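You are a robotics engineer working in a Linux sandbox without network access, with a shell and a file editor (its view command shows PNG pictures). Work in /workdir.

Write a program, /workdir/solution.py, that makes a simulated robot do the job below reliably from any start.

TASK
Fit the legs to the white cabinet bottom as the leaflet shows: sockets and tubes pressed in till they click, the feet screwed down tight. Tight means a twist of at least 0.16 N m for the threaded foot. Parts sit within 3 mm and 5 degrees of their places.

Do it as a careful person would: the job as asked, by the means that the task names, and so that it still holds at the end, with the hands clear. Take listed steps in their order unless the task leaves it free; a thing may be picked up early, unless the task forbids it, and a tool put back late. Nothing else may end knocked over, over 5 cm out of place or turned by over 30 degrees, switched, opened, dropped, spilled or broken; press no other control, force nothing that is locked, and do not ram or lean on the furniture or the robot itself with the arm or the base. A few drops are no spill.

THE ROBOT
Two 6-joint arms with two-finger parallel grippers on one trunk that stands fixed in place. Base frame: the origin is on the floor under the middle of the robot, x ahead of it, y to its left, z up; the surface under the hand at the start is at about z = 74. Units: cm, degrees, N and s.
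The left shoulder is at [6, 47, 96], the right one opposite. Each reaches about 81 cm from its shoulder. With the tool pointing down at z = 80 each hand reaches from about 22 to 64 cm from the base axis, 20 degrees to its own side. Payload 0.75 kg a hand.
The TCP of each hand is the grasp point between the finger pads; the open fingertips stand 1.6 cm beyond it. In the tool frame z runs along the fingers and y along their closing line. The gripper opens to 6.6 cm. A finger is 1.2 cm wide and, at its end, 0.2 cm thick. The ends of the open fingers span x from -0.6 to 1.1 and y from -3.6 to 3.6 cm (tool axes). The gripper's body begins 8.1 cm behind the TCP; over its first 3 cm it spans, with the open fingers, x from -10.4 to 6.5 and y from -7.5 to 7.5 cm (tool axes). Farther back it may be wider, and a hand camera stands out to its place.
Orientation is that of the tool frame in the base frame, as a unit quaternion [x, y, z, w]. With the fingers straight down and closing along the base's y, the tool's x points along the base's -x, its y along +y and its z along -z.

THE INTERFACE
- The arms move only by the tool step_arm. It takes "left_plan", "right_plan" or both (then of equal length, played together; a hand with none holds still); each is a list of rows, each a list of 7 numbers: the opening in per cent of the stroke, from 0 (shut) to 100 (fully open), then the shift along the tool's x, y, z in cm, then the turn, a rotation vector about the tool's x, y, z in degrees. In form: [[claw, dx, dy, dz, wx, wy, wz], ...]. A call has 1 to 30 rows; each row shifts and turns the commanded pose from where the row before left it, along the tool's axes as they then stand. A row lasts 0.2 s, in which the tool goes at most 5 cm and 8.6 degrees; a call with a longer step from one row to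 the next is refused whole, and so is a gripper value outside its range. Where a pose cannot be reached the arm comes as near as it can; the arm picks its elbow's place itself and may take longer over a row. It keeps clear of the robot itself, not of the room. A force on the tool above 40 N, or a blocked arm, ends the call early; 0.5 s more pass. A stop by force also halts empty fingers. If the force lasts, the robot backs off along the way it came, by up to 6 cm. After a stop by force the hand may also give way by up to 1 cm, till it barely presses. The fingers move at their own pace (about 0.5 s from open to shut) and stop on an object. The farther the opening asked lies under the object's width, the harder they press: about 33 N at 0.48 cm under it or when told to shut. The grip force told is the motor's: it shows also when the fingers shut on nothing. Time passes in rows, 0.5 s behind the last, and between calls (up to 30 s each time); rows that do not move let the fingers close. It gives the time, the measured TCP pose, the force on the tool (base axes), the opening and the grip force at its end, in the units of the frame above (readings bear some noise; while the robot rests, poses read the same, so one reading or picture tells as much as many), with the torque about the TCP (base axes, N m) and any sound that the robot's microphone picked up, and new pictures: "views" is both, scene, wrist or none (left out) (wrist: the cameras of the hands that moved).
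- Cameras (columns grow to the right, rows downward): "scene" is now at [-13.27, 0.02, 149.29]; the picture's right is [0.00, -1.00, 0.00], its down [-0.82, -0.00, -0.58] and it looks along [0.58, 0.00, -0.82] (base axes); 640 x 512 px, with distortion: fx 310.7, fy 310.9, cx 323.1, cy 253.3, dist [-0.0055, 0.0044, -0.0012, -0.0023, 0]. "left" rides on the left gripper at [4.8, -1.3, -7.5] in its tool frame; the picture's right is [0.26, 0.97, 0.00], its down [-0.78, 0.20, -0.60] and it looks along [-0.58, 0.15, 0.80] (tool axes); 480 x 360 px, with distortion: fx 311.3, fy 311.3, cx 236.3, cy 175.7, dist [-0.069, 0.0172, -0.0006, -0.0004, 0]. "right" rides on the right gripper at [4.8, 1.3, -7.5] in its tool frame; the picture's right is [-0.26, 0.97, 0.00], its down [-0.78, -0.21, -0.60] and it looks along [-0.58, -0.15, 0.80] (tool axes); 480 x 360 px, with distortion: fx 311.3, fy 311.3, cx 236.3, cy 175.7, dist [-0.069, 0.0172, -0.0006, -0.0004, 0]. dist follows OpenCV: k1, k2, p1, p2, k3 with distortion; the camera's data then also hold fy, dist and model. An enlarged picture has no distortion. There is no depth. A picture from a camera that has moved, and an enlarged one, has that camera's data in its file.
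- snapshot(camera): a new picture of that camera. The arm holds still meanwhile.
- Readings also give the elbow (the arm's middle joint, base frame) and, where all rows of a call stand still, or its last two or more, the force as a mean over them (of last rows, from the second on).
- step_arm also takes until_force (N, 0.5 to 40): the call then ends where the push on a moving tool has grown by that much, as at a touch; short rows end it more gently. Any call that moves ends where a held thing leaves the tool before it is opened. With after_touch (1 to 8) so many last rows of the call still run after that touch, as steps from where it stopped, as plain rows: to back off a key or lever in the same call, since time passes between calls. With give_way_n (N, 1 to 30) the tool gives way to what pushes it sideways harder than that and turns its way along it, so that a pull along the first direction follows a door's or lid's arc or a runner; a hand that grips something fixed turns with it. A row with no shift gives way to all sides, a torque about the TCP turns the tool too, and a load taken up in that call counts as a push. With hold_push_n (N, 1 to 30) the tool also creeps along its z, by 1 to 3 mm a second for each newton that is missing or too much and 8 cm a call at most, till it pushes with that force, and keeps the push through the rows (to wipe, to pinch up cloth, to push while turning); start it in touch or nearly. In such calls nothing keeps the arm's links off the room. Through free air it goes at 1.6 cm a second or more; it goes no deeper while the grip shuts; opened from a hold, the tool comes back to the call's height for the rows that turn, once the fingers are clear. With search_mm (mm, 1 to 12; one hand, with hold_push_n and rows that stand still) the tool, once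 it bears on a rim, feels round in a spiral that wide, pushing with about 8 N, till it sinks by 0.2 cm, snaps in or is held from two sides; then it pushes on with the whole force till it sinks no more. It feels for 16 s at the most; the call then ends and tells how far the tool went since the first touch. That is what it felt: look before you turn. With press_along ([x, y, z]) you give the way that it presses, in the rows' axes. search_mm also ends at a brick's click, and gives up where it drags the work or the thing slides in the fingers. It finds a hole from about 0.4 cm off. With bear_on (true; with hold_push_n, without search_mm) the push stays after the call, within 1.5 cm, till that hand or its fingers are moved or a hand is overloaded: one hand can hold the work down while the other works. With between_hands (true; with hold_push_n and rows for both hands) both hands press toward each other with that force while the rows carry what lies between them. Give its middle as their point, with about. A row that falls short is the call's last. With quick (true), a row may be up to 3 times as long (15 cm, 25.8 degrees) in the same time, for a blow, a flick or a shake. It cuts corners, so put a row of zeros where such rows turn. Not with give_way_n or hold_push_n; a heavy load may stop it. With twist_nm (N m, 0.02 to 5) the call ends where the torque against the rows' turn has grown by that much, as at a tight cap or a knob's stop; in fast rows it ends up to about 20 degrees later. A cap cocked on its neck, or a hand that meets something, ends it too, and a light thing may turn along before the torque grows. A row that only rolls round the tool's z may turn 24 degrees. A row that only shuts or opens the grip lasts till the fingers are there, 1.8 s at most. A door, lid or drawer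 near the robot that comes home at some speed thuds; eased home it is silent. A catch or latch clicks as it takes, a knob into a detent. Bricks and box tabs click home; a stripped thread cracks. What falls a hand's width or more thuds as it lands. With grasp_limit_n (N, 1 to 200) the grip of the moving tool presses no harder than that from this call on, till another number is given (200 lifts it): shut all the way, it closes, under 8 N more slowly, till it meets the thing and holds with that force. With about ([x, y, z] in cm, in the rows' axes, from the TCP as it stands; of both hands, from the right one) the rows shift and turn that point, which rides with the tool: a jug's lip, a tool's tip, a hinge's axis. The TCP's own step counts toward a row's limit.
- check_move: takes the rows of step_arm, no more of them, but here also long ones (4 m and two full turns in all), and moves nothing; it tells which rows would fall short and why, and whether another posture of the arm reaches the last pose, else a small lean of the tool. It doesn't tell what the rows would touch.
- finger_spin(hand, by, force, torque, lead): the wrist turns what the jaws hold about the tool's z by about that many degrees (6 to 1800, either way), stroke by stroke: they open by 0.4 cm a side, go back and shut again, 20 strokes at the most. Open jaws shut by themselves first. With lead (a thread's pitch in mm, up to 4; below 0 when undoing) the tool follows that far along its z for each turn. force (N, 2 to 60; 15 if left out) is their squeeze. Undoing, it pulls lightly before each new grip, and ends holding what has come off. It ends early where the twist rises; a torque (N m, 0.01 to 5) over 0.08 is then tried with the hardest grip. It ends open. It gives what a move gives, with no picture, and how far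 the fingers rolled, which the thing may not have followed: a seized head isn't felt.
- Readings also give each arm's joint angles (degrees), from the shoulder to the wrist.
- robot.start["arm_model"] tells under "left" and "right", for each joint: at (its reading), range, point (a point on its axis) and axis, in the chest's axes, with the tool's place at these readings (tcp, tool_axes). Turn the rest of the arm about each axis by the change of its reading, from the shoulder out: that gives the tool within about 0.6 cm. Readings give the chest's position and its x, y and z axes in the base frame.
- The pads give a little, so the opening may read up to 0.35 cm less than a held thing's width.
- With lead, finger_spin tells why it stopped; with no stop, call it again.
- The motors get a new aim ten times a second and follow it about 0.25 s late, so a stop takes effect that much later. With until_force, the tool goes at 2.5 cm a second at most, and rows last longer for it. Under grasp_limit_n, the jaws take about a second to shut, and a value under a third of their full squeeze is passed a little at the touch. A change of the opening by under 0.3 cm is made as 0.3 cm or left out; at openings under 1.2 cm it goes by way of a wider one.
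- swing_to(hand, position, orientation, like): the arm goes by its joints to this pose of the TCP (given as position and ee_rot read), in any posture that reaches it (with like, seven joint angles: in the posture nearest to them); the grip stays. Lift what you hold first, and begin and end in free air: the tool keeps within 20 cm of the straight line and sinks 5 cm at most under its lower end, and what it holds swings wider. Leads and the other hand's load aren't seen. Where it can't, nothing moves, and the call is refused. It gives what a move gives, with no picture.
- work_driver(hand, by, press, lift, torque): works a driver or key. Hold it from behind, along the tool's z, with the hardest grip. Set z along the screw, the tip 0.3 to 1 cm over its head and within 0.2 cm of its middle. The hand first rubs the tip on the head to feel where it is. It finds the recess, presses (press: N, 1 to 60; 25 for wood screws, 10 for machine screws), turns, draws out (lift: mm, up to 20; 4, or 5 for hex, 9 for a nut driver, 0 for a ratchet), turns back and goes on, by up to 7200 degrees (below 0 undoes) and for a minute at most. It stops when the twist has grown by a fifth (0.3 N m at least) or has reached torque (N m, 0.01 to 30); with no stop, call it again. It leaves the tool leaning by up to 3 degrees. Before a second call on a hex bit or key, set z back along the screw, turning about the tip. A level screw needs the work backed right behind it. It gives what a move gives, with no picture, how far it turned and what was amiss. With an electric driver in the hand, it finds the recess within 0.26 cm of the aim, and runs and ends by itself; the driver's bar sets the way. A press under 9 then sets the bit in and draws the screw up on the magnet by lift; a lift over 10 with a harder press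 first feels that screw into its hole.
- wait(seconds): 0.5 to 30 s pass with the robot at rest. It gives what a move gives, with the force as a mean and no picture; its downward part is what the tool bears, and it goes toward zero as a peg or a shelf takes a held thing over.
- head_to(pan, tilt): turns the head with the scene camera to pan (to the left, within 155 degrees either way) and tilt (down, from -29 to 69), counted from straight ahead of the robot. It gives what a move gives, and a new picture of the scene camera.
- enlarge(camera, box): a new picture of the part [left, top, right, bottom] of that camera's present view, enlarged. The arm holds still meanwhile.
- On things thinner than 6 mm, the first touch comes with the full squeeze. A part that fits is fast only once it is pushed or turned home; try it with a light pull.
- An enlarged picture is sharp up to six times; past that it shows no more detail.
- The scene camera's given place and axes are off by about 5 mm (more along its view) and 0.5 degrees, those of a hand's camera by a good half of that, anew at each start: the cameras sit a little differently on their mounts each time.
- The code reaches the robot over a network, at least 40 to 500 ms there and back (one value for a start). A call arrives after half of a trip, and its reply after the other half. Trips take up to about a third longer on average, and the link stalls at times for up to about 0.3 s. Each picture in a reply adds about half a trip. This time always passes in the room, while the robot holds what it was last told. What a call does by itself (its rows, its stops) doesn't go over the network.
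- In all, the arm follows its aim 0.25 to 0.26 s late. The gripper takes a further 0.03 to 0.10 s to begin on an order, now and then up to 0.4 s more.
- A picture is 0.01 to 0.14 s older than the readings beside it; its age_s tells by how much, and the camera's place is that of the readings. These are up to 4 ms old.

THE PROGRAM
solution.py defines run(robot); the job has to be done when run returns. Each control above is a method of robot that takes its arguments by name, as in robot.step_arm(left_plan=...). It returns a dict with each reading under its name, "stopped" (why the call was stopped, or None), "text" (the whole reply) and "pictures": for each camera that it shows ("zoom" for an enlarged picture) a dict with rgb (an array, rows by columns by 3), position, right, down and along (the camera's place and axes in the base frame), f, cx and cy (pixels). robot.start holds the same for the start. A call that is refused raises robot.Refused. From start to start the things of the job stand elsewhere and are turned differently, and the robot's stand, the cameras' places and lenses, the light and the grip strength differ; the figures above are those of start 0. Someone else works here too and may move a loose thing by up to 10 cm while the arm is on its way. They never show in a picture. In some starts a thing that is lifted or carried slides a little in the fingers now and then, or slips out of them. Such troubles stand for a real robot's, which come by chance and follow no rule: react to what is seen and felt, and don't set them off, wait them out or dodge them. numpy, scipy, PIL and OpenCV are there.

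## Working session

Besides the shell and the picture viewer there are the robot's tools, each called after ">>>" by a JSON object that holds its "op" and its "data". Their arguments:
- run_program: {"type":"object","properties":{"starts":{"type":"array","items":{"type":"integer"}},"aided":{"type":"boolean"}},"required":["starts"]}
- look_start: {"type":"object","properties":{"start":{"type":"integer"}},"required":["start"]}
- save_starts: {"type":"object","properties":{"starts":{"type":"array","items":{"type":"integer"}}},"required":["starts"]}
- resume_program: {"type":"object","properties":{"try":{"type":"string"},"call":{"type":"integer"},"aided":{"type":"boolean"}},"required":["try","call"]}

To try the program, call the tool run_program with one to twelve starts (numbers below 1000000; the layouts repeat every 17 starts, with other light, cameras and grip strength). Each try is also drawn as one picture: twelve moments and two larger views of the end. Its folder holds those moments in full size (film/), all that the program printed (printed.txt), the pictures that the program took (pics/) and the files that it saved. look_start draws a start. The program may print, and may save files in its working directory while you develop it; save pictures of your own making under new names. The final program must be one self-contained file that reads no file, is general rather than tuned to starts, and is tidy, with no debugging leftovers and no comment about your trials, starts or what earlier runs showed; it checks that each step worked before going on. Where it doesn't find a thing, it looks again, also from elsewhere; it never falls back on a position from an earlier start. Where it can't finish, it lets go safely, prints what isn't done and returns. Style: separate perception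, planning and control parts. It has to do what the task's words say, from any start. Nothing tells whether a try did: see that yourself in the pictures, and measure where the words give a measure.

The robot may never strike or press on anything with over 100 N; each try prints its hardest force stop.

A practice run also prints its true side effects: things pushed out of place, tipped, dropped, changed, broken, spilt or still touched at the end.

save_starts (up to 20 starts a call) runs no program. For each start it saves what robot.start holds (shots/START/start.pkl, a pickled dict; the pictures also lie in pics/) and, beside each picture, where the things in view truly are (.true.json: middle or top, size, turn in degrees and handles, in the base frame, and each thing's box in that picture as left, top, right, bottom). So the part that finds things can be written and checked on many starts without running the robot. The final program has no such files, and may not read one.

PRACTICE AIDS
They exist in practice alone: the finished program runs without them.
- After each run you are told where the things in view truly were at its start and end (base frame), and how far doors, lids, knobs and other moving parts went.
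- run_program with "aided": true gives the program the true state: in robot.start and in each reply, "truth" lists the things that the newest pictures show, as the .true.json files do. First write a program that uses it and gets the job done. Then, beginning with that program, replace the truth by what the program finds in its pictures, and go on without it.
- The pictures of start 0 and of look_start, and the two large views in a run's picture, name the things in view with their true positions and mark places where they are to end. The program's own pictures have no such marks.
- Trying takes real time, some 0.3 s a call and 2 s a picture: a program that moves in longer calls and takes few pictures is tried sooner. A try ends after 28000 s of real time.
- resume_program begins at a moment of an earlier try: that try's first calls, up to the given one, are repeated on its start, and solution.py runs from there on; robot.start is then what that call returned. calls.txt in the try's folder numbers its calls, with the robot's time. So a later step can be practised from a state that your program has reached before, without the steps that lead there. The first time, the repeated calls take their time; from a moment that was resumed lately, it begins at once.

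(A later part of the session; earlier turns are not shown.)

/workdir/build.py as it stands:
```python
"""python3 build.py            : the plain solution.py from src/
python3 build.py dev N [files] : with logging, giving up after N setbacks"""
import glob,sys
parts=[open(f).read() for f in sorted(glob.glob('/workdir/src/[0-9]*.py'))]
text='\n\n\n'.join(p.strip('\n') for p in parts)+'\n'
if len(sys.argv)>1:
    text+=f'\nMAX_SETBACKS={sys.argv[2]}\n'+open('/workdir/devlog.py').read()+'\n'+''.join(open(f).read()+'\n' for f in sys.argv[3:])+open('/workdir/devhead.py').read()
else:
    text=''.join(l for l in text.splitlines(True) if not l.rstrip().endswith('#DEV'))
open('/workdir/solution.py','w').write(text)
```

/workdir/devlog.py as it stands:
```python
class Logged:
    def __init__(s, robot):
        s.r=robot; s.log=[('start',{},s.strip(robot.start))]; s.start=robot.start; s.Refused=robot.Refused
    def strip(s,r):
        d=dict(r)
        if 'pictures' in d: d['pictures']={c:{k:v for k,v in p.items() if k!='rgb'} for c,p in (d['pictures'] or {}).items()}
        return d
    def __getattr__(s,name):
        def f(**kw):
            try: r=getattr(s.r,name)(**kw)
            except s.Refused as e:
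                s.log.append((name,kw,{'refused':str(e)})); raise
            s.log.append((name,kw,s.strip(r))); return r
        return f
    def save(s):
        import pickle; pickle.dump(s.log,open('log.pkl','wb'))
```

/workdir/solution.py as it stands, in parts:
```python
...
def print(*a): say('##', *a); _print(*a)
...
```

View /workdir/runs/037_start135/film.png

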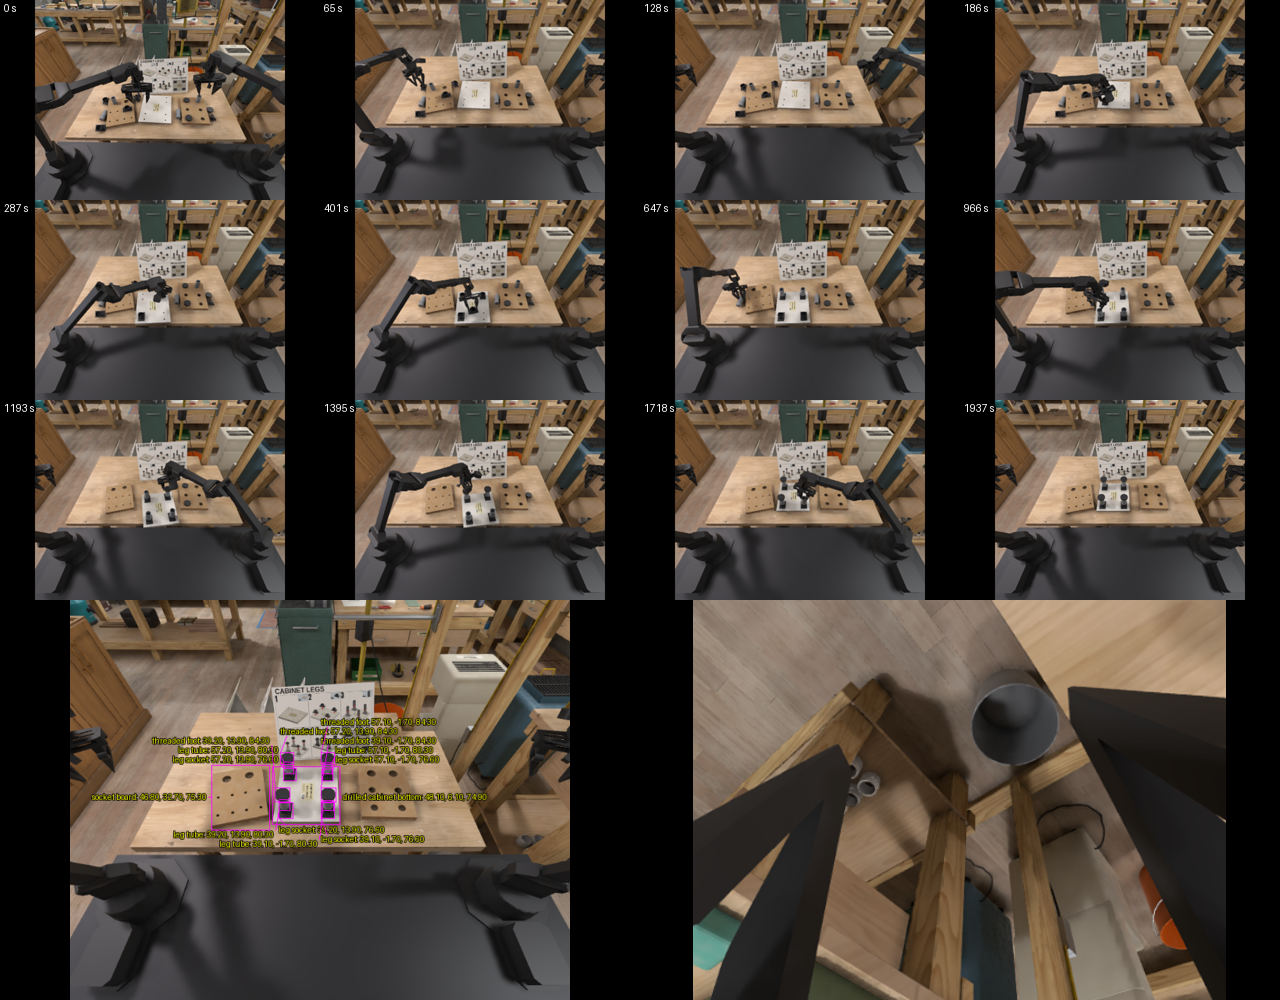

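```bash
cd /workdir; python3 build.py; python3 lint.py; grep -n "DEV\|say(\|trace(\|open(\|pickle" solution.py; md5sum solution.py; cp solution.py old/solution_final_a.py; rm -rf old/src10; cp -r src old/src10; head -40 solution.py; df -h /workdir | tail -1
```

```text
undefined set()
2656 lines
2312974d5d48aa9da5cec8f3a72713ab  solution.py
"""Fits four legs to the cabinet bottom (the "panel"): first all sockets, then the tubes, then the feet.

Perception fits the known shapes of the things to the edges in the pictures, and calibrates both arms by them.
Planning chooses hand, grasp and way for each part, with a new grasp on the table where one will not do.
Control draws the panel into easy reach, presses sockets and tubes in till they click, screws the feet down till
they are tight, and slides the panel back. The table is looked at anew after every step.
"""

import itertools
from collections import Counter, defaultdict
from dataclasses import dataclass, field, replace
from functools import cache, cached_property

import cv2
import numpy as np
from scipy.ndimage import gaussian_filter1d
from scipy.optimize import least_squares
from scipy.spatial import ConvexHull
from scipy.spatial.transform import Rotation

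# ======================================================================================
# Geometry
# ======================================================================================

UP = np.array([0.0, 0.0, 1.0])


def unit(v):
    v = np.asarray(v, float)
    return v / np.maximum(np.linalg.norm(v, axis=-1, keepdims=True), 1e-12)


def pose(R=None, p=None):
    T = np.eye(4)
    if R is not None:
        T[:3, :3] = R
    if p is not None:
        T[:3, 3] = p
    return T

/dev/vda        252G  3.8G   78G   5% /
```

>>> {"op": "run_program", "data": {"starts": [120,122,123,124]}}

```text
start 120: the program ran to its end; ended at 1741 s after 917 calls; force stops 0; side effects: none; picture: runs/038_start120/film.png
truly, at the start (base frame, cm): drilled cabinet bottom middle [46.0, -5.0, 74.9], turned -90.0 degrees; leg socket middle [40.8, 32.0, 77.4], turned -93.0 degrees; leg socket middle [52.5, 40.9, 75.8], turned 130.0 degrees; leg socket middle [32.4, 32.5, 77.4], turned -93.0 degrees; leg socket middle [31.8, 22.3, 77.4], turned -93.0 degrees; leg tube middle [54.9, 13.3, 75.8], turned -13.0 degrees; leg tube middle [62.8, -23.7, 75.8], turned 48.0 degrees; leg tube middle [36.4, 14.2, 75.8], turned -72.0 degrees; leg tube middle [46.3, -22.8, 75.8], turned 116.0 degrees; threaded foot middle [45.5, -30.9, 76.6], turned -90.0 degrees; threaded foot middle [56.5, -49.0, 75.5], turned -88.0 degrees; threaded foot middle [37.0, -30.9, 76.6], turned -90.0 degrees; threaded foot middle [37.7, -48.9, 75.8], turned -9.0 degrees; foot board middle [46.0, -36.0, 75.3], turned -90.0 degrees; socket board middle [41.1, 26.9, 75.3], turned -93.0 degrees; leaflet middle [76.5, 6.0, 87.3], turned -79.0 degrees
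truly, at the end (base frame, cm): drilled cabinet bottom middle [43.3, -3.8, 74.9], turned -83.0 degrees; leg socket middle [34.5, 4.2, 76.6], turned -83.0 degrees; leg socket middle [36.6, -13.7, 76.6], turned 96.0 degrees; leg socket middle [52.1, -11.8, 76.6], turned -83.0 degrees; leg socket middle [50.0, 6.0, 76.6], turned -83.0 degrees; leg tube middle [34.5, 4.2, 80.3], turned 166.0 degrees; leg tube middle [36.6, -13.7, 80.3], turned -93.0 degrees; leg tube middle [50.0, 6.0, 80.3], turned -31.0 degrees; leg tube middle [52.1, -11.8, 80.3], turned -46.0 degrees; threaded foot middle [52.1, -11.8, 84.3], turned -103.0 degrees; threaded foot middle [36.6, -13.7, 84.3], turned -36.0 degrees; threaded foot middle [34.5, 4.2, 84.3], turned -53.0 degrees; threaded foot middle [50.0, 6.0, 84.3], turned 138.0 degrees; foot board middle [46.0, -36.0, 75.3], turned -90.0 degrees; socket board middle [41.1, 26.8, 75.3], turned -93.0 degrees
socket 1 is fast
socket 2 is fast
socket 3 is fast
the socket cannot be put in as it is held
socket 4 is fast
tube 1 is fast
tube 2 is fast
tube 3 is fast
tube 4 is fast
foot 1 is fast
foot 2 is fast
foot 3 is fast
foot 4 is fast
all four legs are fitted

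start 122: the program ran to its end; ended at 1974 s after 974 calls; force stops 0; side effects: none; picture: runs/038_start122/film.png
truly, at the start (base frame, cm): drilled cabinet bottom middle [43.7, 1.6, 74.9], turned 1.0 degrees; leg socket middle [59.8, 22.9, 75.8], turned 23.0 degrees; leg socket middle [50.4, 21.7, 75.8], turned -162.0 degrees; leg socket middle [52.0, 51.1, 75.8], turned -78.0 degrees; leg socket middle [35.6, 21.5, 75.8], turned 44.0 degrees; leg tube middle [55.7, 41.0, 78.9], turned -88.0 degrees; leg tube middle [56.0, -22.6, 78.9], turned -91.0 degrees; leg tube middle [58.6, 48.3, 75.8], turned -104.0 degrees; leg tube middle [54.8, -39.3, 75.8], turned 177.0 degrees; threaded foot middle [47.0, -21.9, 76.6], turned -91.0 degrees; threaded foot middle [33.0, -40.0, 75.8], turned 163.0 degrees; threaded foot middle [41.5, -14.0, 75.8], turned -91.0 degrees; threaded foot middle [42.5, -39.1, 75.8], turned -84.0 degrees; foot board middle [47.4, -27.0, 75.3], turned -91.0 degrees; socket board middle [47.3, 36.1, 75.3], turned -88.0 degrees
truly, at the end (base frame, cm): drilled cabinet bottom middle [41.5, 2.2, 74.9], turned 3.0 degrees; leg socket middle [50.9, -5.1, 76.6], turned 3.0 degrees; leg socket middle [50.1, 10.5, 76.6], turned -177.0 degrees; leg socket middle [33.0, -6.1, 76.6], turned -177.0 degrees; leg socket middle [32.1, 9.5, 76.6], turned 3.0 degrees; leg tube middle [50.1, 10.5, 80.3], turned -125.0 degrees; leg tube middle [50.9, -5.1, 80.3], turned -67.0 degrees; leg tube middle [33.0, -6.1, 80.3], turned -88.0 degrees; leg tube middle [32.1, 9.5, 80.3], turned -1.0 degrees; threaded foot middle [50.9, -5.1, 84.3], turned 133.0 degrees; threaded foot middle [50.1, 10.5, 84.3], turned 2.0 degrees; threaded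 foot middle [32.1, 9.5, 84.3], turned 163.0 degrees; threaded foot middle [33.0, -6.1, 84.3], turned 0.0 degrees; socket board middle [47.3, 36.1, 75.3], turned -88.0 degrees
socket 1 is fast
the socket cannot be put in as it is held
the socket cannot be put in as it is held
the socket cannot be put in as it is held
the socket is not where it was seen
the panel is not where it was seen
socket 2 is fast
socket 3 is fast
socket 4 is fast
tube 1 is fast
tube 2 is fast
tube 3 is fast
the tube slipped out of the right hand
tube 4 is fast
foot 1 is fast
foot 2 is fast
foot 3 is fast
foot 4 is fast
all four legs are fitted

start 123: the program ran to its end; ended at 1803 s after 818 calls; force stops 0; side effects: none; picture: runs/038_start123/film.png
truly, at the start (base frame, cm): drilled cabinet bottom middle [45.9, -4.6, 74.9], turned -88.0 degrees; leg socket middle [40.8, 33.5, 77.4], turned -92.0 degrees; leg socket middle [52.6, 14.5, 75.8], turned -153.0 degrees; leg socket middle [32.3, 33.9, 77.4], turned -92.0 degrees; leg socket middle [36.6, 15.2, 75.8], turned -1.0 degrees; leg tube middle [62.9, 43.7, 75.9], turned -153.0 degrees; leg tube middle [51.1, -23.3, 75.9], turned 76.0 degrees; leg tube middle [41.1, -23.0, 75.9], turned 90.0 degrees; threaded foot middle [38.8, -49.8, 75.8], turned 147.0 degrees; threaded foot middle [42.4, -41.5, 76.6], turned -89.0 degrees; threaded foot middle [33.2, -23.4, 75.8], turned 155.0 degrees; threaded foot middle [49.8, -49.4, 75.8], turned -148.0 degrees; foot board middle [42.8, -36.3, 75.3], turned -89.0 degrees; socket board middle [41.1, 28.4, 75.3], turned -92.0 degrees; leaflet middle [76.8, 4.1, 87.3], turned -104.0 degrees
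truly, at the end (base frame, cm): drilled cabinet bottom middle [43.7, -4.1, 74.9], turned -85.0 degrees; leg socket middle [35.1, 4.1, 76.6], turned 95.0 degrees; leg socket middle [36.7, -13.8, 76.6], turned 95.0 degrees; leg socket middle [50.7, 5.5, 76.6], turned -85.0 degrees; leg socket middle [52.2, -12.4, 76.6], turned 95.0 degrees; leg tube middle [52.2, -12.4, 80.3], turned 33.0 degrees; leg tube middle [35.1, 4.1, 80.3], turned -45.0 degrees; leg tube middle [36.7, -13.8, 80.3], turned 70.0 degrees; leg tube middle [50.7, 5.5, 80.3], turned -83.0 degrees; threaded foot middle [36.7, -13.8, 84.3], turned -124.0 degrees; threaded foot middle [52.2, -12.4, 84.3], turned 0.0 degrees; threaded foot middle [35.1, 4.1, 84.3], turned -169.0 degrees; threaded foot middle [50.7, 5.5, 84.3], turned -14.0 degrees; foot board middle [42.8, -36.3, 75.3], turned -89.0 degrees; socket board middle [41.1, 28.4, 75.3], turned -92.0 degrees
socket 1 is fast
socket 2 is fast
socket 3 is fast
socket 4 is fast
tube 1 is fast
tube 2 is fast
tube 3 is fast
tube 4 is fast
foot 1 is fast
foot 2 is fast
foot 3 is fast
foot 4 is fast
all four legs are fitted

start 124: the program ran to its end; ended at 1888 s after 975 calls; force stops 0; side effects: none; picture: runs/038_start124/film.png
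truly, at the start (base frame, cm): drilled cabinet bottom middle [56.0, 0.0, 74.9], turned -90.0 degrees; leg socket middle [56.1, 45.8, 75.8], turned -49.0 degrees; leg socket middle [60.4, 17.9, 75.8], turned -2.0 degrees; leg socket middle [45.7, 45.7, 75.8], turned 124.0 degrees; leg socket middle [41.1, 19.3, 75.8], turned 122.0 degrees; leg tube middle [64.1, 44.7, 75.8], turned 166.0 degrees; leg tube middle [54.3, -17.9, 75.8], turned -179.0 degrees; leg tube middle [64.5, 26.5, 78.9], turned -90.0 degrees; leg tube middle [63.7, -34.5, 78.9], turned -90.0 degrees; threaded foot middle [61.2, -43.0, 75.8], turned 2.0 degrees; threaded foot middle [45.1, -42.9, 75.5], turned -18.0 degrees; threaded foot middle [46.2, -25.0, 76.6], turned -90.0 degrees; threaded foot middle [53.2, -44.4, 75.5], turned 85.0 degrees; foot board middle [55.2, -30.1, 75.3], turned -90.0 degrees; socket board middle [56.0, 31.0, 75.3], turned -90.0 degrees
truly, at the end (base frame, cm): drilled cabinet bottom middle [53.5, 1.1, 74.9], turned -76.0 degrees; leg socket middle [63.3, -5.8, 76.6], turned -76.0 degrees; leg socket middle [48.1, -9.6, 76.6], turned -76.0 degrees; leg socket middle [43.7, 7.9, 76.6], turned 104.0 degrees; leg socket middle [58.9, 11.7, 76.6], turned -76.0 degrees; leg tube middle [43.7, 7.9, 80.3], turned -122.0 degrees; leg tube middle [63.3, -5.8, 80.3], turned -70.0 degrees; leg tube middle [58.9, 11.7, 80.3], turned -96.0 degrees; leg tube middle [48.1, -9.6, 80.3], turned -36.0 degrees; threaded foot middle [58.9, 11.7, 84.3], turned 88.0 degrees; threaded foot middle [63.3, -5.8, 84.3], turned 106.0 degrees; threaded foot middle [43.7, 7.9, 84.3], turned -31.0 degrees; threaded foot middle [48.1, -9.6, 84.3], turned 123.0 degrees
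socket 1 is fast
socket 2 is fast
socket 3 is fast
socket 4 is fast
tube 1 is fast
tube 2 is fast
tube 3 is fast
tube 4 is fast
the panel is not where it was seen
foot 1 is fast
foot 2 is fast
foot 3 is fast
foot 4 is fast
all four legs are fitted
```

```bash
cd /workdir; md5sum solution.py; python3 - <<'E'
import cv2,numpy as np
ims=[cv2.imread(f'/workdir/runs/038_start{n}/film.png')[600:1000,70:570] for n in (120,122,123,124)]
cv2.imwrite('/workdir/v/a.png',cv2.resize(np.vstack([np.hstack(ims[:2]),np.hstack(ims[2:])]),None,fx=1.4,fy=1.4,interpolation=cv2.INTER_CUBIC))
E
ls runs/038_start122 runs/038_start122/film
```

```text
2312974d5d48aa9da5cec8f3a72713ab  solution.py
runs/038_start122:
calls.txt
film
film.png
pics
printed.txt
solution.py

runs/038_start122/film:
00_0s.png
01_69s.png
02_143s.png
03_211s.png
04_317s.png
05_446s.png
06_728s.png
07_997s.png
08_1234s.png
09_1441s.png
10_1772s.png
11_1974s.png
```

View /workdir/v/a.png

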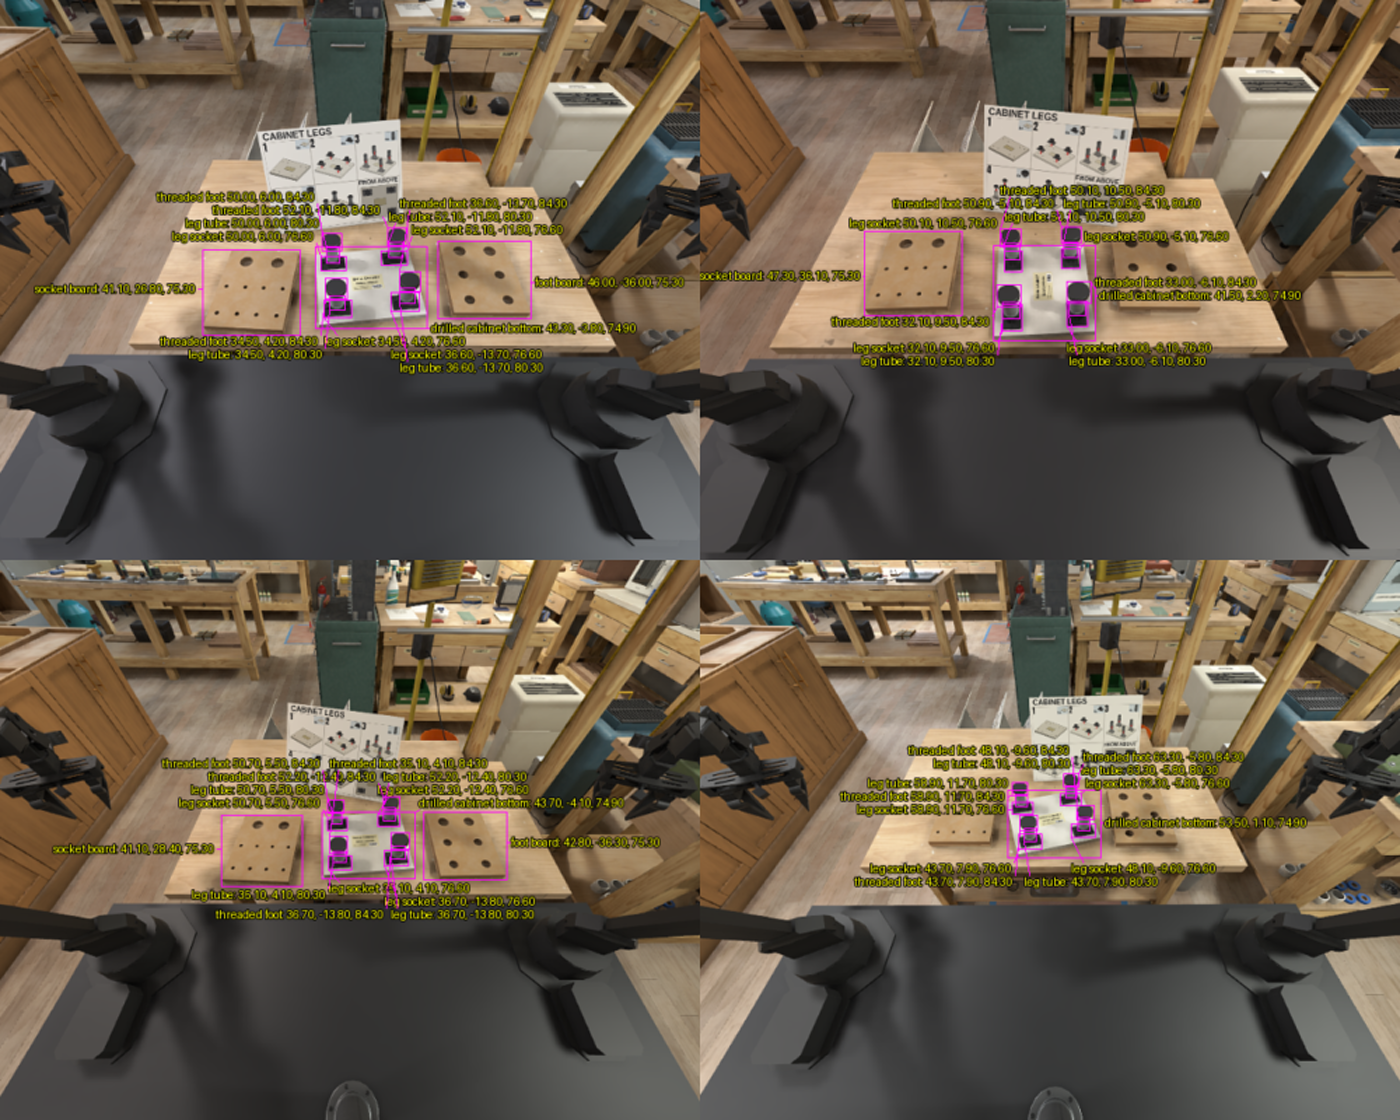

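>>> {"op": "run_program", "data": {"starts": [126,127,128,129]}}

```text
start 126: the program ran to its end; ended at 1920 s after 963 calls; force stops 0; side effects: none; picture: runs/039_start126/film.png
truly, at the start (base frame, cm): drilled cabinet bottom middle [46.0, -10.0, 74.9], turned -90.0 degrees; leg socket middle [51.0, 35.3, 75.8], turned 153.0 degrees; leg socket middle [45.5, 15.9, 77.4], turned -90.0 degrees; leg socket middle [36.5, 34.7, 75.8], turned -23.0 degrees; leg socket middle [34.3, 7.3, 76.0], turned 12.0 degrees; leg tube middle [47.7, 8.0, 75.8], turned 170.0 degrees; leg tube middle [49.8, -28.3, 75.8], turned -166.0 degrees; leg tube middle [54.5, 16.5, 78.9], turned -90.0 degrees; leg tube middle [48.0, -53.6, 75.8], turned -2.0 degrees; threaded foot middle [36.0, -54.7, 75.5], turned -144.0 degrees; threaded foot middle [59.6, -28.2, 75.8], turned -120.0 degrees; threaded foot middle [37.0, -35.9, 76.6], turned -90.0 degrees; threaded foot middle [61.9, -49.6, 75.8], turned 9.0 degrees; foot board middle [46.0, -41.0, 75.3], turned -90.0 degrees; socket board middle [46.0, 21.0, 75.3], turned -90.0 degrees
truly, at the end (base frame, cm): drilled cabinet bottom middle [43.1, -8.3, 74.9], turned -79.0 degrees; leg socket middle [33.7, -1.0, 76.6], turned 101.0 degrees; leg socket middle [49.0, 2.0, 76.6], turned -80.0 degrees; leg socket middle [52.4, -15.7, 76.6], turned -79.0 degrees; leg socket middle [37.1, -18.6, 76.6], turned -80.0 degrees; leg tube middle [49.0, 2.0, 80.3], turned 45.0 degrees; leg tube middle [37.1, -18.6, 80.3], turned -93.0 degrees; leg tube middle [52.4, -15.7, 80.3], turned -20.0 degrees; leg tube middle [33.7, -1.0, 80.3], turned 42.0 degrees; threaded foot middle [37.1, -18.6, 84.3], turned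 -81.0 degrees; threaded foot middle [52.4, -15.7, 84.3], turned -76.0 degrees; threaded foot middle [49.0, 2.0, 84.3], turned 57.0 degrees; threaded foot middle [33.7, -1.0, 84.3], turned 93.0 degrees; foot board middle [46.0, -41.0, 75.3], turned -90.0 degrees
socket 1 is fast
socket 2 is fast
socket 3 is fast
socket 4 is fast
tube 1 is fast
tube 2 is fast
tube 3 is fast
tube 4 is fast
foot 1 is fast
foot 2 is fast
foot 3 is fast
foot 4 is fast
all four legs are fitted

start 127: the program ran to its end; ended at 1790 s after 890 calls; force stops 0; side effects: none; picture: runs/039_start127/film.png
truly, at the start (base frame, cm): drilled cabinet bottom middle [46.0, 0.0, 74.9], turned -90.0 degrees; leg socket middle [58.5, 45.7, 75.8], turned 153.0 degrees; leg socket middle [45.0, 27.3, 77.4], turned -92.0 degrees; leg socket middle [36.9, 37.8, 77.4], turned -92.0 degrees; leg socket middle [36.5, 27.6, 77.4], turned -92.0 degrees; leg tube middle [50.0, 44.4, 75.8], turned -86.0 degrees; leg tube middle [31.3, -43.2, 75.8], turned 135.0 degrees; leg tube middle [52.8, 17.4, 75.8], turned -17.0 degrees; leg tube middle [54.5, -35.5, 78.9], turned -90.0 degrees; threaded foot middle [59.2, -17.8, 75.8], turned 165.0 degrees; threaded foot middle [56.8, -45.0, 75.5], turned -55.0 degrees; threaded foot middle [38.4, -19.2, 75.9], turned -115.0 degrees; threaded foot middle [37.0, -36.1, 76.6], turned -90.0 degrees; foot board middle [46.0, -31.0, 75.3], turned -90.0 degrees; socket board middle [45.7, 32.4, 75.3], turned -92.0 degrees
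truly, at the end (base frame, cm): drilled cabinet bottom middle [44.1, 0.5, 74.9], turned -87.0 degrees; leg socket middle [36.8, -8.9, 76.6], turned 93.0 degrees; leg socket middle [52.4, -8.1, 76.6], turned 93.0 degrees; leg socket middle [51.5, 9.9, 76.6], turned -87.0 degrees; leg socket middle [35.9, 9.1, 76.6], turned 93.0 degrees; leg tube middle [35.9, 9.1, 80.3], turned -87.0 degrees; leg tube middle [36.8, -8.9, 80.3], turned -128.0 degrees; leg tube middle [52.4, -8.1, 80.3], turned 145.0 degrees; leg tube middle [51.5, 9.9, 80.3], turned 39.0 degrees; threaded foot middle [35.9, 9.1, 84.3], turned -119.0 degrees; threaded foot middle [36.8, -8.9, 84.3], turned -14.0 degrees; threaded foot middle [52.4, -8.1, 84.3], turned -125.0 degrees; threaded foot middle [51.5, 9.9, 84.3], turned -33.0 degrees; socket board middle [45.7, 32.4, 75.3], turned -92.0 degrees; foot board middle [46.0, -31.0, 75.3], turned -90.0 degrees
socket 1 is fast
socket 2 is fast
socket 3 is fast
socket 4 is fast
tube 1 is fast
tube 2 is fast
the tube is not where it was seen
tube 3 is fast
tube 4 is fast
foot 1 is fast
foot 2 is fast
foot 3 is fast
foot 4 is fast
all four legs are fitted

start 128: the program ran to its end; ended at 1766 s after 902 calls; force stops 0; side effects: none; picture: runs/039_start128/film.png
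truly, at the start (base frame, cm): drilled cabinet bottom middle [46.0, -10.0, 74.9], turned -90.0 degrees; leg socket middle [34.9, 34.9, 76.0], turned 178.0 degrees; leg socket middle [45.5, 15.9, 77.4], turned -90.0 degrees; leg socket middle [46.0, 35.0, 75.8], turned 79.0 degrees; leg socket middle [33.8, 11.6, 77.4], turned -44.0 degrees; leg tube middle [54.5, 25.5, 78.9], turned -90.0 degrees; leg tube middle [54.5, -36.5, 78.9], turned -90.0 degrees; leg tube middle [56.1, 8.1, 75.8], turned -17.0 degrees; leg tube middle [51.4, -54.0, 75.8], turned -2.0 degrees; threaded foot middle [53.3, -27.6, 75.8], turned -168.0 degrees; threaded foot middle [34.1, -54.1, 75.8], turned -103.0 degrees; threaded foot middle [40.3, -53.2, 75.8], turned -166.0 degrees; threaded foot middle [38.1, -28.4, 75.8], turned 72.0 degrees; socket board middle [46.0, 21.0, 75.3], turned -90.0 degrees; foot board middle [46.0, -41.0, 75.3], turned -90.0 degrees
truly, at the end (base frame, cm): drilled cabinet bottom middle [43.4, -8.9, 74.9], turned -85.0 degrees; leg socket middle [51.9, -17.2, 76.6], turned 95.0 degrees; leg socket middle [34.9, -0.6, 76.6], turned 95.0 degrees; leg socket middle [36.4, -18.5, 76.6], turned 95.0 degrees; leg socket middle [50.4, 0.7, 76.6], turned 95.0 degrees; leg tube middle [50.4, 0.7, 80.3], turned 145.0 degrees; leg tube middle [34.9, -0.6, 80.3], turned -40.0 degrees; leg tube middle [36.4, -18.5, 80.3], turned -46.0 degrees; leg tube middle [51.9, -17.2, 80.3], turned -48.0 degrees; threaded foot middle [51.9, -17.2, 84.3], turned -176.0 degrees; threaded foot middle [36.4, -18.5, 84.3], turned 14.0 degrees; threaded foot middle [34.9, -0.6, 84.3], turned 14.0 degrees; threaded foot middle [50.4, 0.7, 84.3], turned 23.0 degrees; foot board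 middle [46.0, -41.0, 75.3], turned -90.0 degrees
socket 1 is fast
socket 2 is fast
socket 3 is fast
socket 4 is fast
tube 1 is fast
tube 2 is fast
tube 3 is fast
tube 4 is fast
foot 1 is fast
foot 2 is fast
foot 3 is fast
foot 4 is fast
all four legs are fitted

start 129: the program ran to its end; ended at 2110 s after 1032 calls; force stops 0; side effects: none; picture: runs/039_start129/film.png
truly, at the start (base frame, cm): drilled cabinet bottom middle [51.3, 5.6, 74.9], turned 15.0 degrees; leg socket middle [59.2, 49.4, 75.8], turned -173.0 degrees; leg socket middle [49.7, 31.1, 77.4], turned -88.0 degrees; leg socket middle [37.8, 44.2, 77.4], turned 53.0 degrees; leg socket middle [41.2, 30.8, 77.4], turned -88.0 degrees; leg tube middle [50.8, 48.6, 75.8], turned -82.0 degrees; leg tube middle [61.8, -15.0, 75.9], turned 82.0 degrees; leg tube middle [61.9, 24.4, 75.8], turned -76.0 degrees; leg tube middle [44.3, -13.0, 75.8], turned 10.0 degrees; threaded foot middle [44.1, -39.9, 75.5], turned -179.0 degrees; threaded foot middle [50.4, -40.1, 75.8], turned 102.0 degrees; threaded foot middle [36.7, -38.4, 75.8], turned 180.0 degrees; threaded foot middle [42.8, -32.2, 76.6], turned -93.0 degrees; socket board middle [50.0, 36.2, 75.3], turned -88.0 degrees; foot board middle [52.1, -27.6, 75.3], turned -93.0 degrees
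truly, at the end (base frame, cm): drilled cabinet bottom middle [49.0, 4.8, 74.9], turned 12.0 degrees; leg socket middle [56.2, 14.3, 76.6], turned -168.0 degrees; leg socket middle [59.4, -0.9, 76.6], turned -168.0 degrees; leg socket middle [41.8, -4.7, 76.6], turned 12.0 degrees; leg socket middle [38.6, 10.6, 76.6], turned -168.0 degrees; leg tube middle [59.4, -0.9, 80.3], turned -53.0 degrees; leg tube middle [38.6, 10.6, 80.3], turned 15.0 degrees; leg tube middle [56.2, 14.3, 80.3], turned -96.0 degrees; leg tube middle [41.8, -4.7, 80.3], turned -130.0 degrees; threaded foot middle [56.2, 14.3, 84.3], turned -123.0 degrees; threaded foot middle [38.6, 10.6, 84.3], turned -119.0 degrees; threaded foot middle [41.8, -4.7, 84.3], turned -17.0 degrees; threaded foot middle [59.4, -0.9, 84.3], turned -171.0 degrees; socket board middle [50.0, 36.2, 75.3], turned -88.0 degrees
socket 1 is fast
socket 2 is fast
socket 3 is fast
socket 4 is fast
tube 1 is fast
tube 2 is fast
the tube slipped out of the left hand
tube 3 is fast
tube 4 is fast
foot 1 is fast
foot 2 is fast
foot 3 is fast
foot 4 is fast
all four legs are fitted
```

```bash
cd /workdir; md5sum solution.py; python3 - <<'E'
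import cv2,numpy as np
ims=[cv2.imread(f'/workdir/runs/039_start{n}/film.png')[600:1000,70:570] for n in (126,127,128,129)]
cv2.imwrite('/workdir/v/a.png',cv2.resize(np.vstack([np.hstack(ims[:2]),np.hstack(ims[2:])]),None,fx=1.4,fy=1.4,interpolation=cv2.INTER_CUBIC))
E
```

```text
2312974d5d48aa9da5cec8f3a72713ab  solution.py
```

View /workdir/v/a.png

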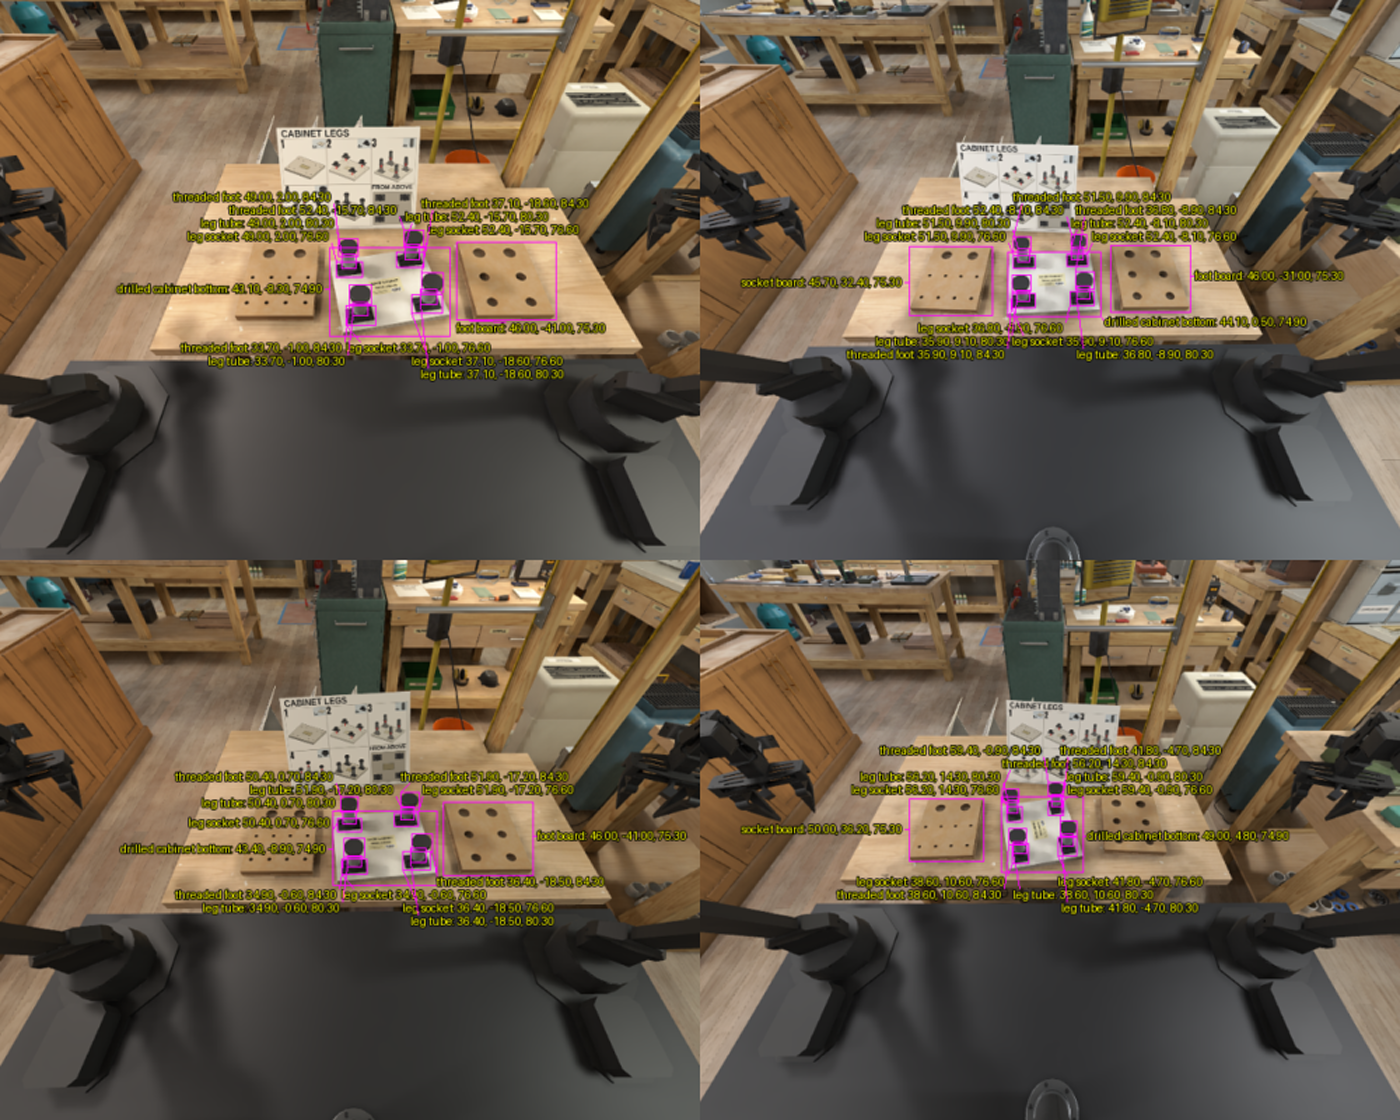

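>>> {"op": "run_program", "data": {"starts": [130,132,133,134]}}

```text
start 130: the program ran to its end; ended at 1713 s after 871 calls; force stops 0; side effects: none; picture: runs/040_start130/film.png
truly, at the start (base frame, cm): drilled cabinet bottom middle [46.0, 0.0, 74.9], turned -90.0 degrees; leg socket middle [43.9, 37.2, 77.4], turned -88.0 degrees; leg socket middle [44.2, 17.5, 75.8], turned 90.0 degrees; leg socket middle [50.5, 46.1, 75.8], turned 3.0 degrees; leg socket middle [31.6, 19.0, 75.8], turned -11.0 degrees; leg tube middle [52.9, 36.8, 78.9], turned -88.0 degrees; leg tube middle [48.2, -43.9, 75.8], turned 178.0 degrees; leg tube middle [53.1, 27.8, 78.9], turned -88.0 degrees; leg tube middle [58.4, -43.5, 75.8], turned 170.0 degrees; threaded foot middle [52.3, -18.3, 75.8], turned -40.0 degrees; threaded foot middle [45.5, -36.1, 76.6], turned -90.0 degrees; threaded foot middle [41.6, -18.2, 75.8], turned 16.0 degrees; threaded foot middle [35.6, -43.8, 75.5], turned -150.0 degrees; foot board middle [46.0, -31.0, 75.3], turned -90.0 degrees; socket board middle [44.5, 32.1, 75.3], turned -88.0 degrees
truly, at the end (base frame, cm): drilled cabinet bottom middle [43.5, 1.1, 74.9], turned -84.0 degrees; leg socket middle [34.7, 9.2, 76.6], turned 96.0 degrees; leg socket middle [36.7, -8.7, 76.6], turned -83.0 degrees; leg socket middle [50.3, 10.8, 76.6], turned -84.0 degrees; leg socket middle [52.2, -7.1, 76.6], turned -84.0 degrees; leg tube middle [50.3, 10.8, 80.3], turned -118.0 degrees; leg tube middle [34.7, 9.2, 80.3], turned -152.0 degrees; leg tube middle [52.2, -7.1, 80.3], turned -23.0 degrees; leg tube middle [36.7, -8.7, 80.3], turned 130.0 degrees; threaded foot middle [50.3, 10.8, 84.3], turned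 -63.0 degrees; threaded foot middle [52.2, -7.1, 84.3], turned -54.0 degrees; threaded foot middle [34.7, 9.2, 84.3], turned 99.0 degrees; threaded foot middle [36.7, -8.7, 84.3], turned -104.0 degrees; socket board middle [44.5, 32.3, 75.3], turned -89.0 degrees; foot board middle [46.0, -31.0, 75.3], turned -90.0 degrees
socket 1 is fast
socket 2 is fast
socket 3 is fast
socket 4 is fast
tube 1 is fast
tube 2 is fast
tube 3 is fast
tube 4 is fast
foot 1 is fast
foot 2 is fast
foot 3 is fast
foot 4 is fast
all four legs are fitted

start 132: the program ran to its end; ended at 1495 s after 838 calls; force stops 1, the hardest at 40 N; side effects: none; picture: runs/040_start132/film.png
truly, at the start (base frame, cm): drilled cabinet bottom middle [45.4, 11.1, 74.9], turned -91.0 degrees; leg socket middle [37.5, 56.3, 75.8], turned -145.0 degrees; leg socket middle [49.4, 28.0, 77.0], turned 131.0 degrees; leg socket middle [33.6, 28.5, 76.0], turned -163.0 degrees; leg socket middle [36.9, 37.2, 77.4], turned -91.0 degrees; leg tube middle [54.5, 46.5, 78.9], turned -91.0 degrees; leg tube middle [52.6, -15.6, 78.9], turned -86.0 degrees; leg tube middle [59.4, 30.1, 75.8], turned -146.0 degrees; leg tube middle [53.3, -24.5, 78.9], turned -86.0 degrees; threaded foot middle [40.5, -34.3, 75.5], turned 147.0 degrees; threaded foot middle [44.4, -25.8, 76.6], turned -86.0 degrees; threaded foot middle [35.1, -16.3, 76.6], turned -86.0 degrees; threaded foot middle [46.2, -8.6, 75.8], turned 164.0 degrees; foot board middle [44.5, -20.7, 75.3], turned -86.0 degrees; socket board middle [45.9, 42.1, 75.3], turned -91.0 degrees
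truly, at the end (base frame, cm): drilled cabinet bottom middle [42.4, 11.8, 74.9], turned -86.0 degrees; leg socket middle [49.6, 21.3, 76.6], turned 94.0 degrees; leg socket middle [50.8, 3.3, 76.6], turned -86.0 degrees; leg socket middle [35.3, 2.3, 76.6], turned 94.0 degrees; leg socket middle [34.1, 20.2, 76.6], turned -86.0 degrees; leg tube middle [50.8, 3.3, 80.3], turned 178.0 degrees; leg tube middle [49.6, 21.3, 80.3], turned -86.0 degrees; leg tube middle [34.1, 20.2, 80.3], turned -131.0 degrees; leg tube middle [35.3, 2.3, 80.3], turned -56.0 degrees; threaded foot middle [35.3, 2.3, 84.3], turned -118.0 degrees; threaded foot middle [49.6, 21.3, 84.3], turned 6.0 degrees; threaded foot middle [34.1, 20.2, 84.3], turned 60.0 degrees; threaded foot middle [50.8, 3.3, 84.3], turned 116.0 degrees; socket board middle [45.9, 42.2, 75.3], turned -91.0 degrees
socket 1 is fast
socket 2 is fast
socket 3 is fast
socket 4 is fast
tube 1 is fast
tube 2 is fast
tube 3 is fast
tube 4 is fast
foot 1 is fast
foot 2 is fast
foot 3 is fast
foot 4 is fast
all four legs are fitted

start 133: the program ran to its end; ended at 2005 s after 978 calls; force stops 0; side effects: none; picture: runs/040_start133/film.png
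truly, at the start (base frame, cm): drilled cabinet bottom middle [46.0, -5.0, 74.9], turned -90.0 degrees; leg socket middle [45.5, 31.1, 77.4], turned -90.0 degrees; leg socket middle [55.5, 12.3, 75.8], turned 162.0 degrees; leg socket middle [30.7, 37.0, 75.8], turned -103.0 degrees; leg socket middle [30.7, 13.4, 75.8], turned -75.0 degrees; leg tube middle [55.5, 38.9, 75.8], turned -14.0 degrees; leg tube middle [36.5, -23.5, 75.8], turned 174.0 degrees; leg tube middle [45.3, 12.8, 75.8], turned 176.0 degrees; leg tube middle [54.5, -40.5, 78.9], turned -90.0 degrees; threaded foot middle [47.3, -23.3, 75.8], turned -156.0 degrees; threaded foot middle [35.2, -49.1, 75.5], turned -90.0 degrees; threaded foot middle [46.7, -48.5, 75.5], turned -56.0 degrees; threaded foot middle [58.1, -48.7, 75.8], turned -134.0 degrees; foot board middle [46.0, -36.0, 75.3], turned -90.0 degrees; socket board middle [46.0, 26.0, 75.3], turned -90.0 degrees
truly, at the end (base frame, cm): drilled cabinet bottom middle [43.7, -4.7, 74.9], turned -88.0 degrees; leg socket middle [35.6, 4.1, 76.6], turned 92.0 degrees; leg socket middle [51.8, -13.4, 76.6], turned -88.0 degrees; leg socket middle [36.2, -13.9, 76.6], turned 92.0 degrees; leg socket middle [51.2, 4.5, 76.6], turned 92.0 degrees; leg tube middle [36.2, -13.9, 80.3], turned 51.0 degrees; leg tube middle [51.2, 4.5, 80.3], turned -60.0 degrees; leg tube middle [51.8, -13.4, 80.3], turned -167.0 degrees; leg tube middle [35.6, 4.1, 80.3], turned -33.0 degrees; threaded foot middle [35.6, 4.1, 84.3], turned 82.0 degrees; threaded foot middle [51.2, 4.5, 84.3], turned -134.0 degrees; threaded foot middle [36.2, -13.9, 84.3], turned -14.0 degrees; threaded foot middle [51.8, -13.4, 84.3], turned -39.0 degrees; foot board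 middle [46.0, -36.0, 75.3], turned -90.0 degrees
socket 1 is fast
socket 2 is fast
socket 3 is fast
socket 4 is fast
tube 1 is fast
tube 2 is fast
tube 3 is fast
the tube is not where it was seen
tube 4 is fast
foot 1 is fast
foot 2 is fast
foot 3 is fast
foot 4 is fast
all four legs are fitted

start 134: the program ran to its end; ended at 2225 s after 1074 calls; force stops 1, the hardest at 40 N; side effects: none; picture: runs/040_start134/film.png
truly, at the start (base frame, cm): drilled cabinet bottom middle [51.0, -10.0, 74.9], turned -90.0 degrees; leg socket middle [49.0, 35.0, 75.8], turned -157.0 degrees; leg socket middle [50.5, 15.9, 77.4], turned -90.0 degrees; leg socket middle [36.7, 33.8, 75.8], turned 29.0 degrees; leg socket middle [43.9, 6.0, 76.3], turned 1.0 degrees; leg tube middle [60.9, 33.9, 75.8], turned -6.0 degrees; leg tube middle [64.0, -28.7, 75.8], turned 81.0 degrees; leg tube middle [57.5, 8.0, 75.8], turned -68.0 degrees; leg tube middle [59.5, -45.5, 78.9], turned -90.0 degrees; threaded foot middle [56.6, -54.2, 75.5], turned 2.0 degrees; threaded foot middle [50.5, -46.1, 76.6], turned -90.0 degrees; threaded foot middle [51.4, -29.0, 75.8], turned -143.0 degrees; threaded foot middle [35.7, -48.4, 75.8], turned -106.0 degrees; foot board middle [51.0, -41.0, 75.3], turned -90.0 degrees; socket board middle [51.0, 21.0, 75.3], turned -90.0 degrees
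truly, at the end (base frame, cm): drilled cabinet bottom middle [48.3, -9.0, 74.9], turned -83.0 degrees; leg socket middle [55.0, 0.8, 76.6], turned 97.0 degrees; leg socket middle [39.5, -1.0, 76.6], turned -83.0 degrees; leg socket middle [57.1, -17.1, 76.6], turned 97.0 degrees; leg socket middle [41.6, -18.9, 76.6], turned 97.0 degrees; leg tube middle [41.6, -18.9, 80.3], turned 172.0 degrees; leg tube middle [39.5, -1.0, 80.3], turned -43.0 degrees; leg tube middle [55.0, 0.8, 80.3], turned -153.0 degrees; leg tube middle [57.1, -17.1, 80.3], turned -54.0 degrees; threaded foot middle [41.6, -18.9, 84.3], turned 42.0 degrees; threaded foot middle [57.1, -17.1, 84.3], turned -49.0 degrees; threaded foot middle [55.0, 0.8, 84.3], turned -157.0 degrees; threaded foot middle [39.5, -1.0, 84.3], turned -116.0 degrees; foot board middle [51.0, -41.0, 75.3], turned -90.0 degrees
the socket did not click
socket 1 is fast
socket 2 is fast
socket 3 is fast
socket 4 is fast
tube 1 is fast
tube 2 is fast
tube 3 is fast
tube 4 is fast
foot 1 is fast
foot 2 is fast
foot 3 is fast
foot 4 is fast
all four legs are fitted
```

```bash
cd /workdir; md5sum solution.py runs/038_start120/solution.py runs/040_start134/solution.py; python3 lint.py; python3 - <<'E'
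import cv2,numpy as np
ims=[cv2.imread(f'/workdir/runs/040_start{n}/film.png')[600:1000,70:570] for n in (130,132,133,134)]
cv2.imwrite('/workdir/v/a.png',cv2.resize(np.vstack([np.hstack(ims[:2]),np.hstack(ims[2:])]),None,fx=1.4,fy=1.4,interpolation=cv2.INTER_CUBIC))
# panel at start, panel at end, and the four feet at the end, as the run reports gave them
R={120:((46,-5,-90),(43.3,-3.8,-83),[(52.1,-11.8),(36.6,-13.7),(34.5,4.2),(50,6)]),
122:((43.7,1.6,1),(41.5,2.2,3),[(50.9,-5.1),(50.1,10.5),(32.1,9.5),(33,-6.1)]),
123:((45.9,-4.6,-88),(43.7,-4.1,-85),[(36.7,-13.8),(52.2,-12.4),(35.1,4.1),(50.7,5.5)]),
124:((56,0,-90),(53.5,1.1,-76),[(58.9,11.7),(63.3,-5.8),(43.7,7.9),(48.1,-9.6)]),
126:((46,-10,-90),(43.1,-8.3,-79),[(37.1,-18.6),(52.4,-15.7),(49,2),(33.7,-1)]),
127:((46,0,-90),(44.1,.5,-87),[(35.9,9.1),(36.8,-8.9),(52.4,-8.1),(51.5,9.9)]),
128:((46,-10,-90),(43.4,-8.9,-85),[(51.9,-17.2),(36.4,-18.5),(34.9,-.6),(50.4,.7)]),
129:((51.3,5.6,15),(49,4.8,12),[(56.2,14.3),(38.6,10.6),(41.8,-4.7),(59.4,-.9)]),
130:((46,0,-90),(43.5,1.1,-84),[(50.3,10.8),(52.2,-7.1),(34.7,9.2),(36.7,-8.7)]),
132:((45.4,11.1,-91),(42.4,11.8,-86),[(35.3,2.3),(49.6,21.3),(34.1,20.2),(50.8,3.3)]),
133:((46,-5,-90),(43.7,-4.7,-88),[(35.6,4.1),(51.2,4.5),(36.2,-13.9),(51.8,-13.4)]),
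134:((51,-10,-90),(48.3,-9,-83),[(41.6,-18.9),(57.1,-17.1),(55,.8),(39.5,-1)])}
for n,(a,b,f) in R.items():
    t=np.radians(b[2]); M=np.array([[np.cos(t),-np.sin(t)],[np.sin(t),np.cos(t)]])
    miss=np.linalg.norm(np.abs((np.array(f)-b[:2])@M)-(9,7.8),axis=1).max()
    print(n,f'panel off {np.hypot(a[0]-b[0],a[1]-b[1]):.1f} cm, turned {b[2]-a[2]} deg; worst leg miss {10*miss:.1f} mm')
E
grep -hv "is fast\|all four" runs/03[89]_*/printed.txt runs/040_*/printed.txt | sort | uniq -c
```

```text
2312974d5d48aa9da5cec8f3a72713ab  solution.py
2312974d5d48aa9da5cec8f3a72713ab  runs/038_start120/solution.py
2312974d5d48aa9da5cec8f3a72713ab  runs/040_start134/solution.py
undefined set()
2656 lines
120 panel off 3.0 cm, turned 7 deg; worst leg miss 1.0 mm
122 panel off 2.3 cm, turned 2 deg; worst leg miss 0.9 mm
123 panel off 2.3 cm, turned 3 deg; worst leg miss 1.0 mm
124 panel off 2.7 cm, turned 14 deg; worst leg miss 0.8 mm
126 panel off 3.4 cm, turned 11 deg; worst leg miss 0.9 mm
127 panel off 2.0 cm, turned 3 deg; worst leg miss 0.8 mm
128 panel off 2.8 cm, turned 5 deg; worst leg miss 0.6 mm
129 panel off 2.4 cm, turned -3 deg; worst leg miss 0.6 mm
130 panel off 2.7 cm, turned 6 deg; worst leg miss 1.1 mm
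132 panel off 3.1 cm, turned 5 deg; worst leg miss 1.1 mm
133 panel off 2.3 cm, turned 2 deg; worst leg miss 0.8 mm
134 panel off 2.9 cm, turned 7 deg; worst leg miss 1.2 mm
      2 the panel is not where it was seen
      4 the socket cannot be put in as it is held
      1 the socket did not click
      1 the socket is not where it was seen
      2 the tube is not where it was seen
      1 the tube slipped out of the left hand
      1 the tube slipped out of the right hand
```

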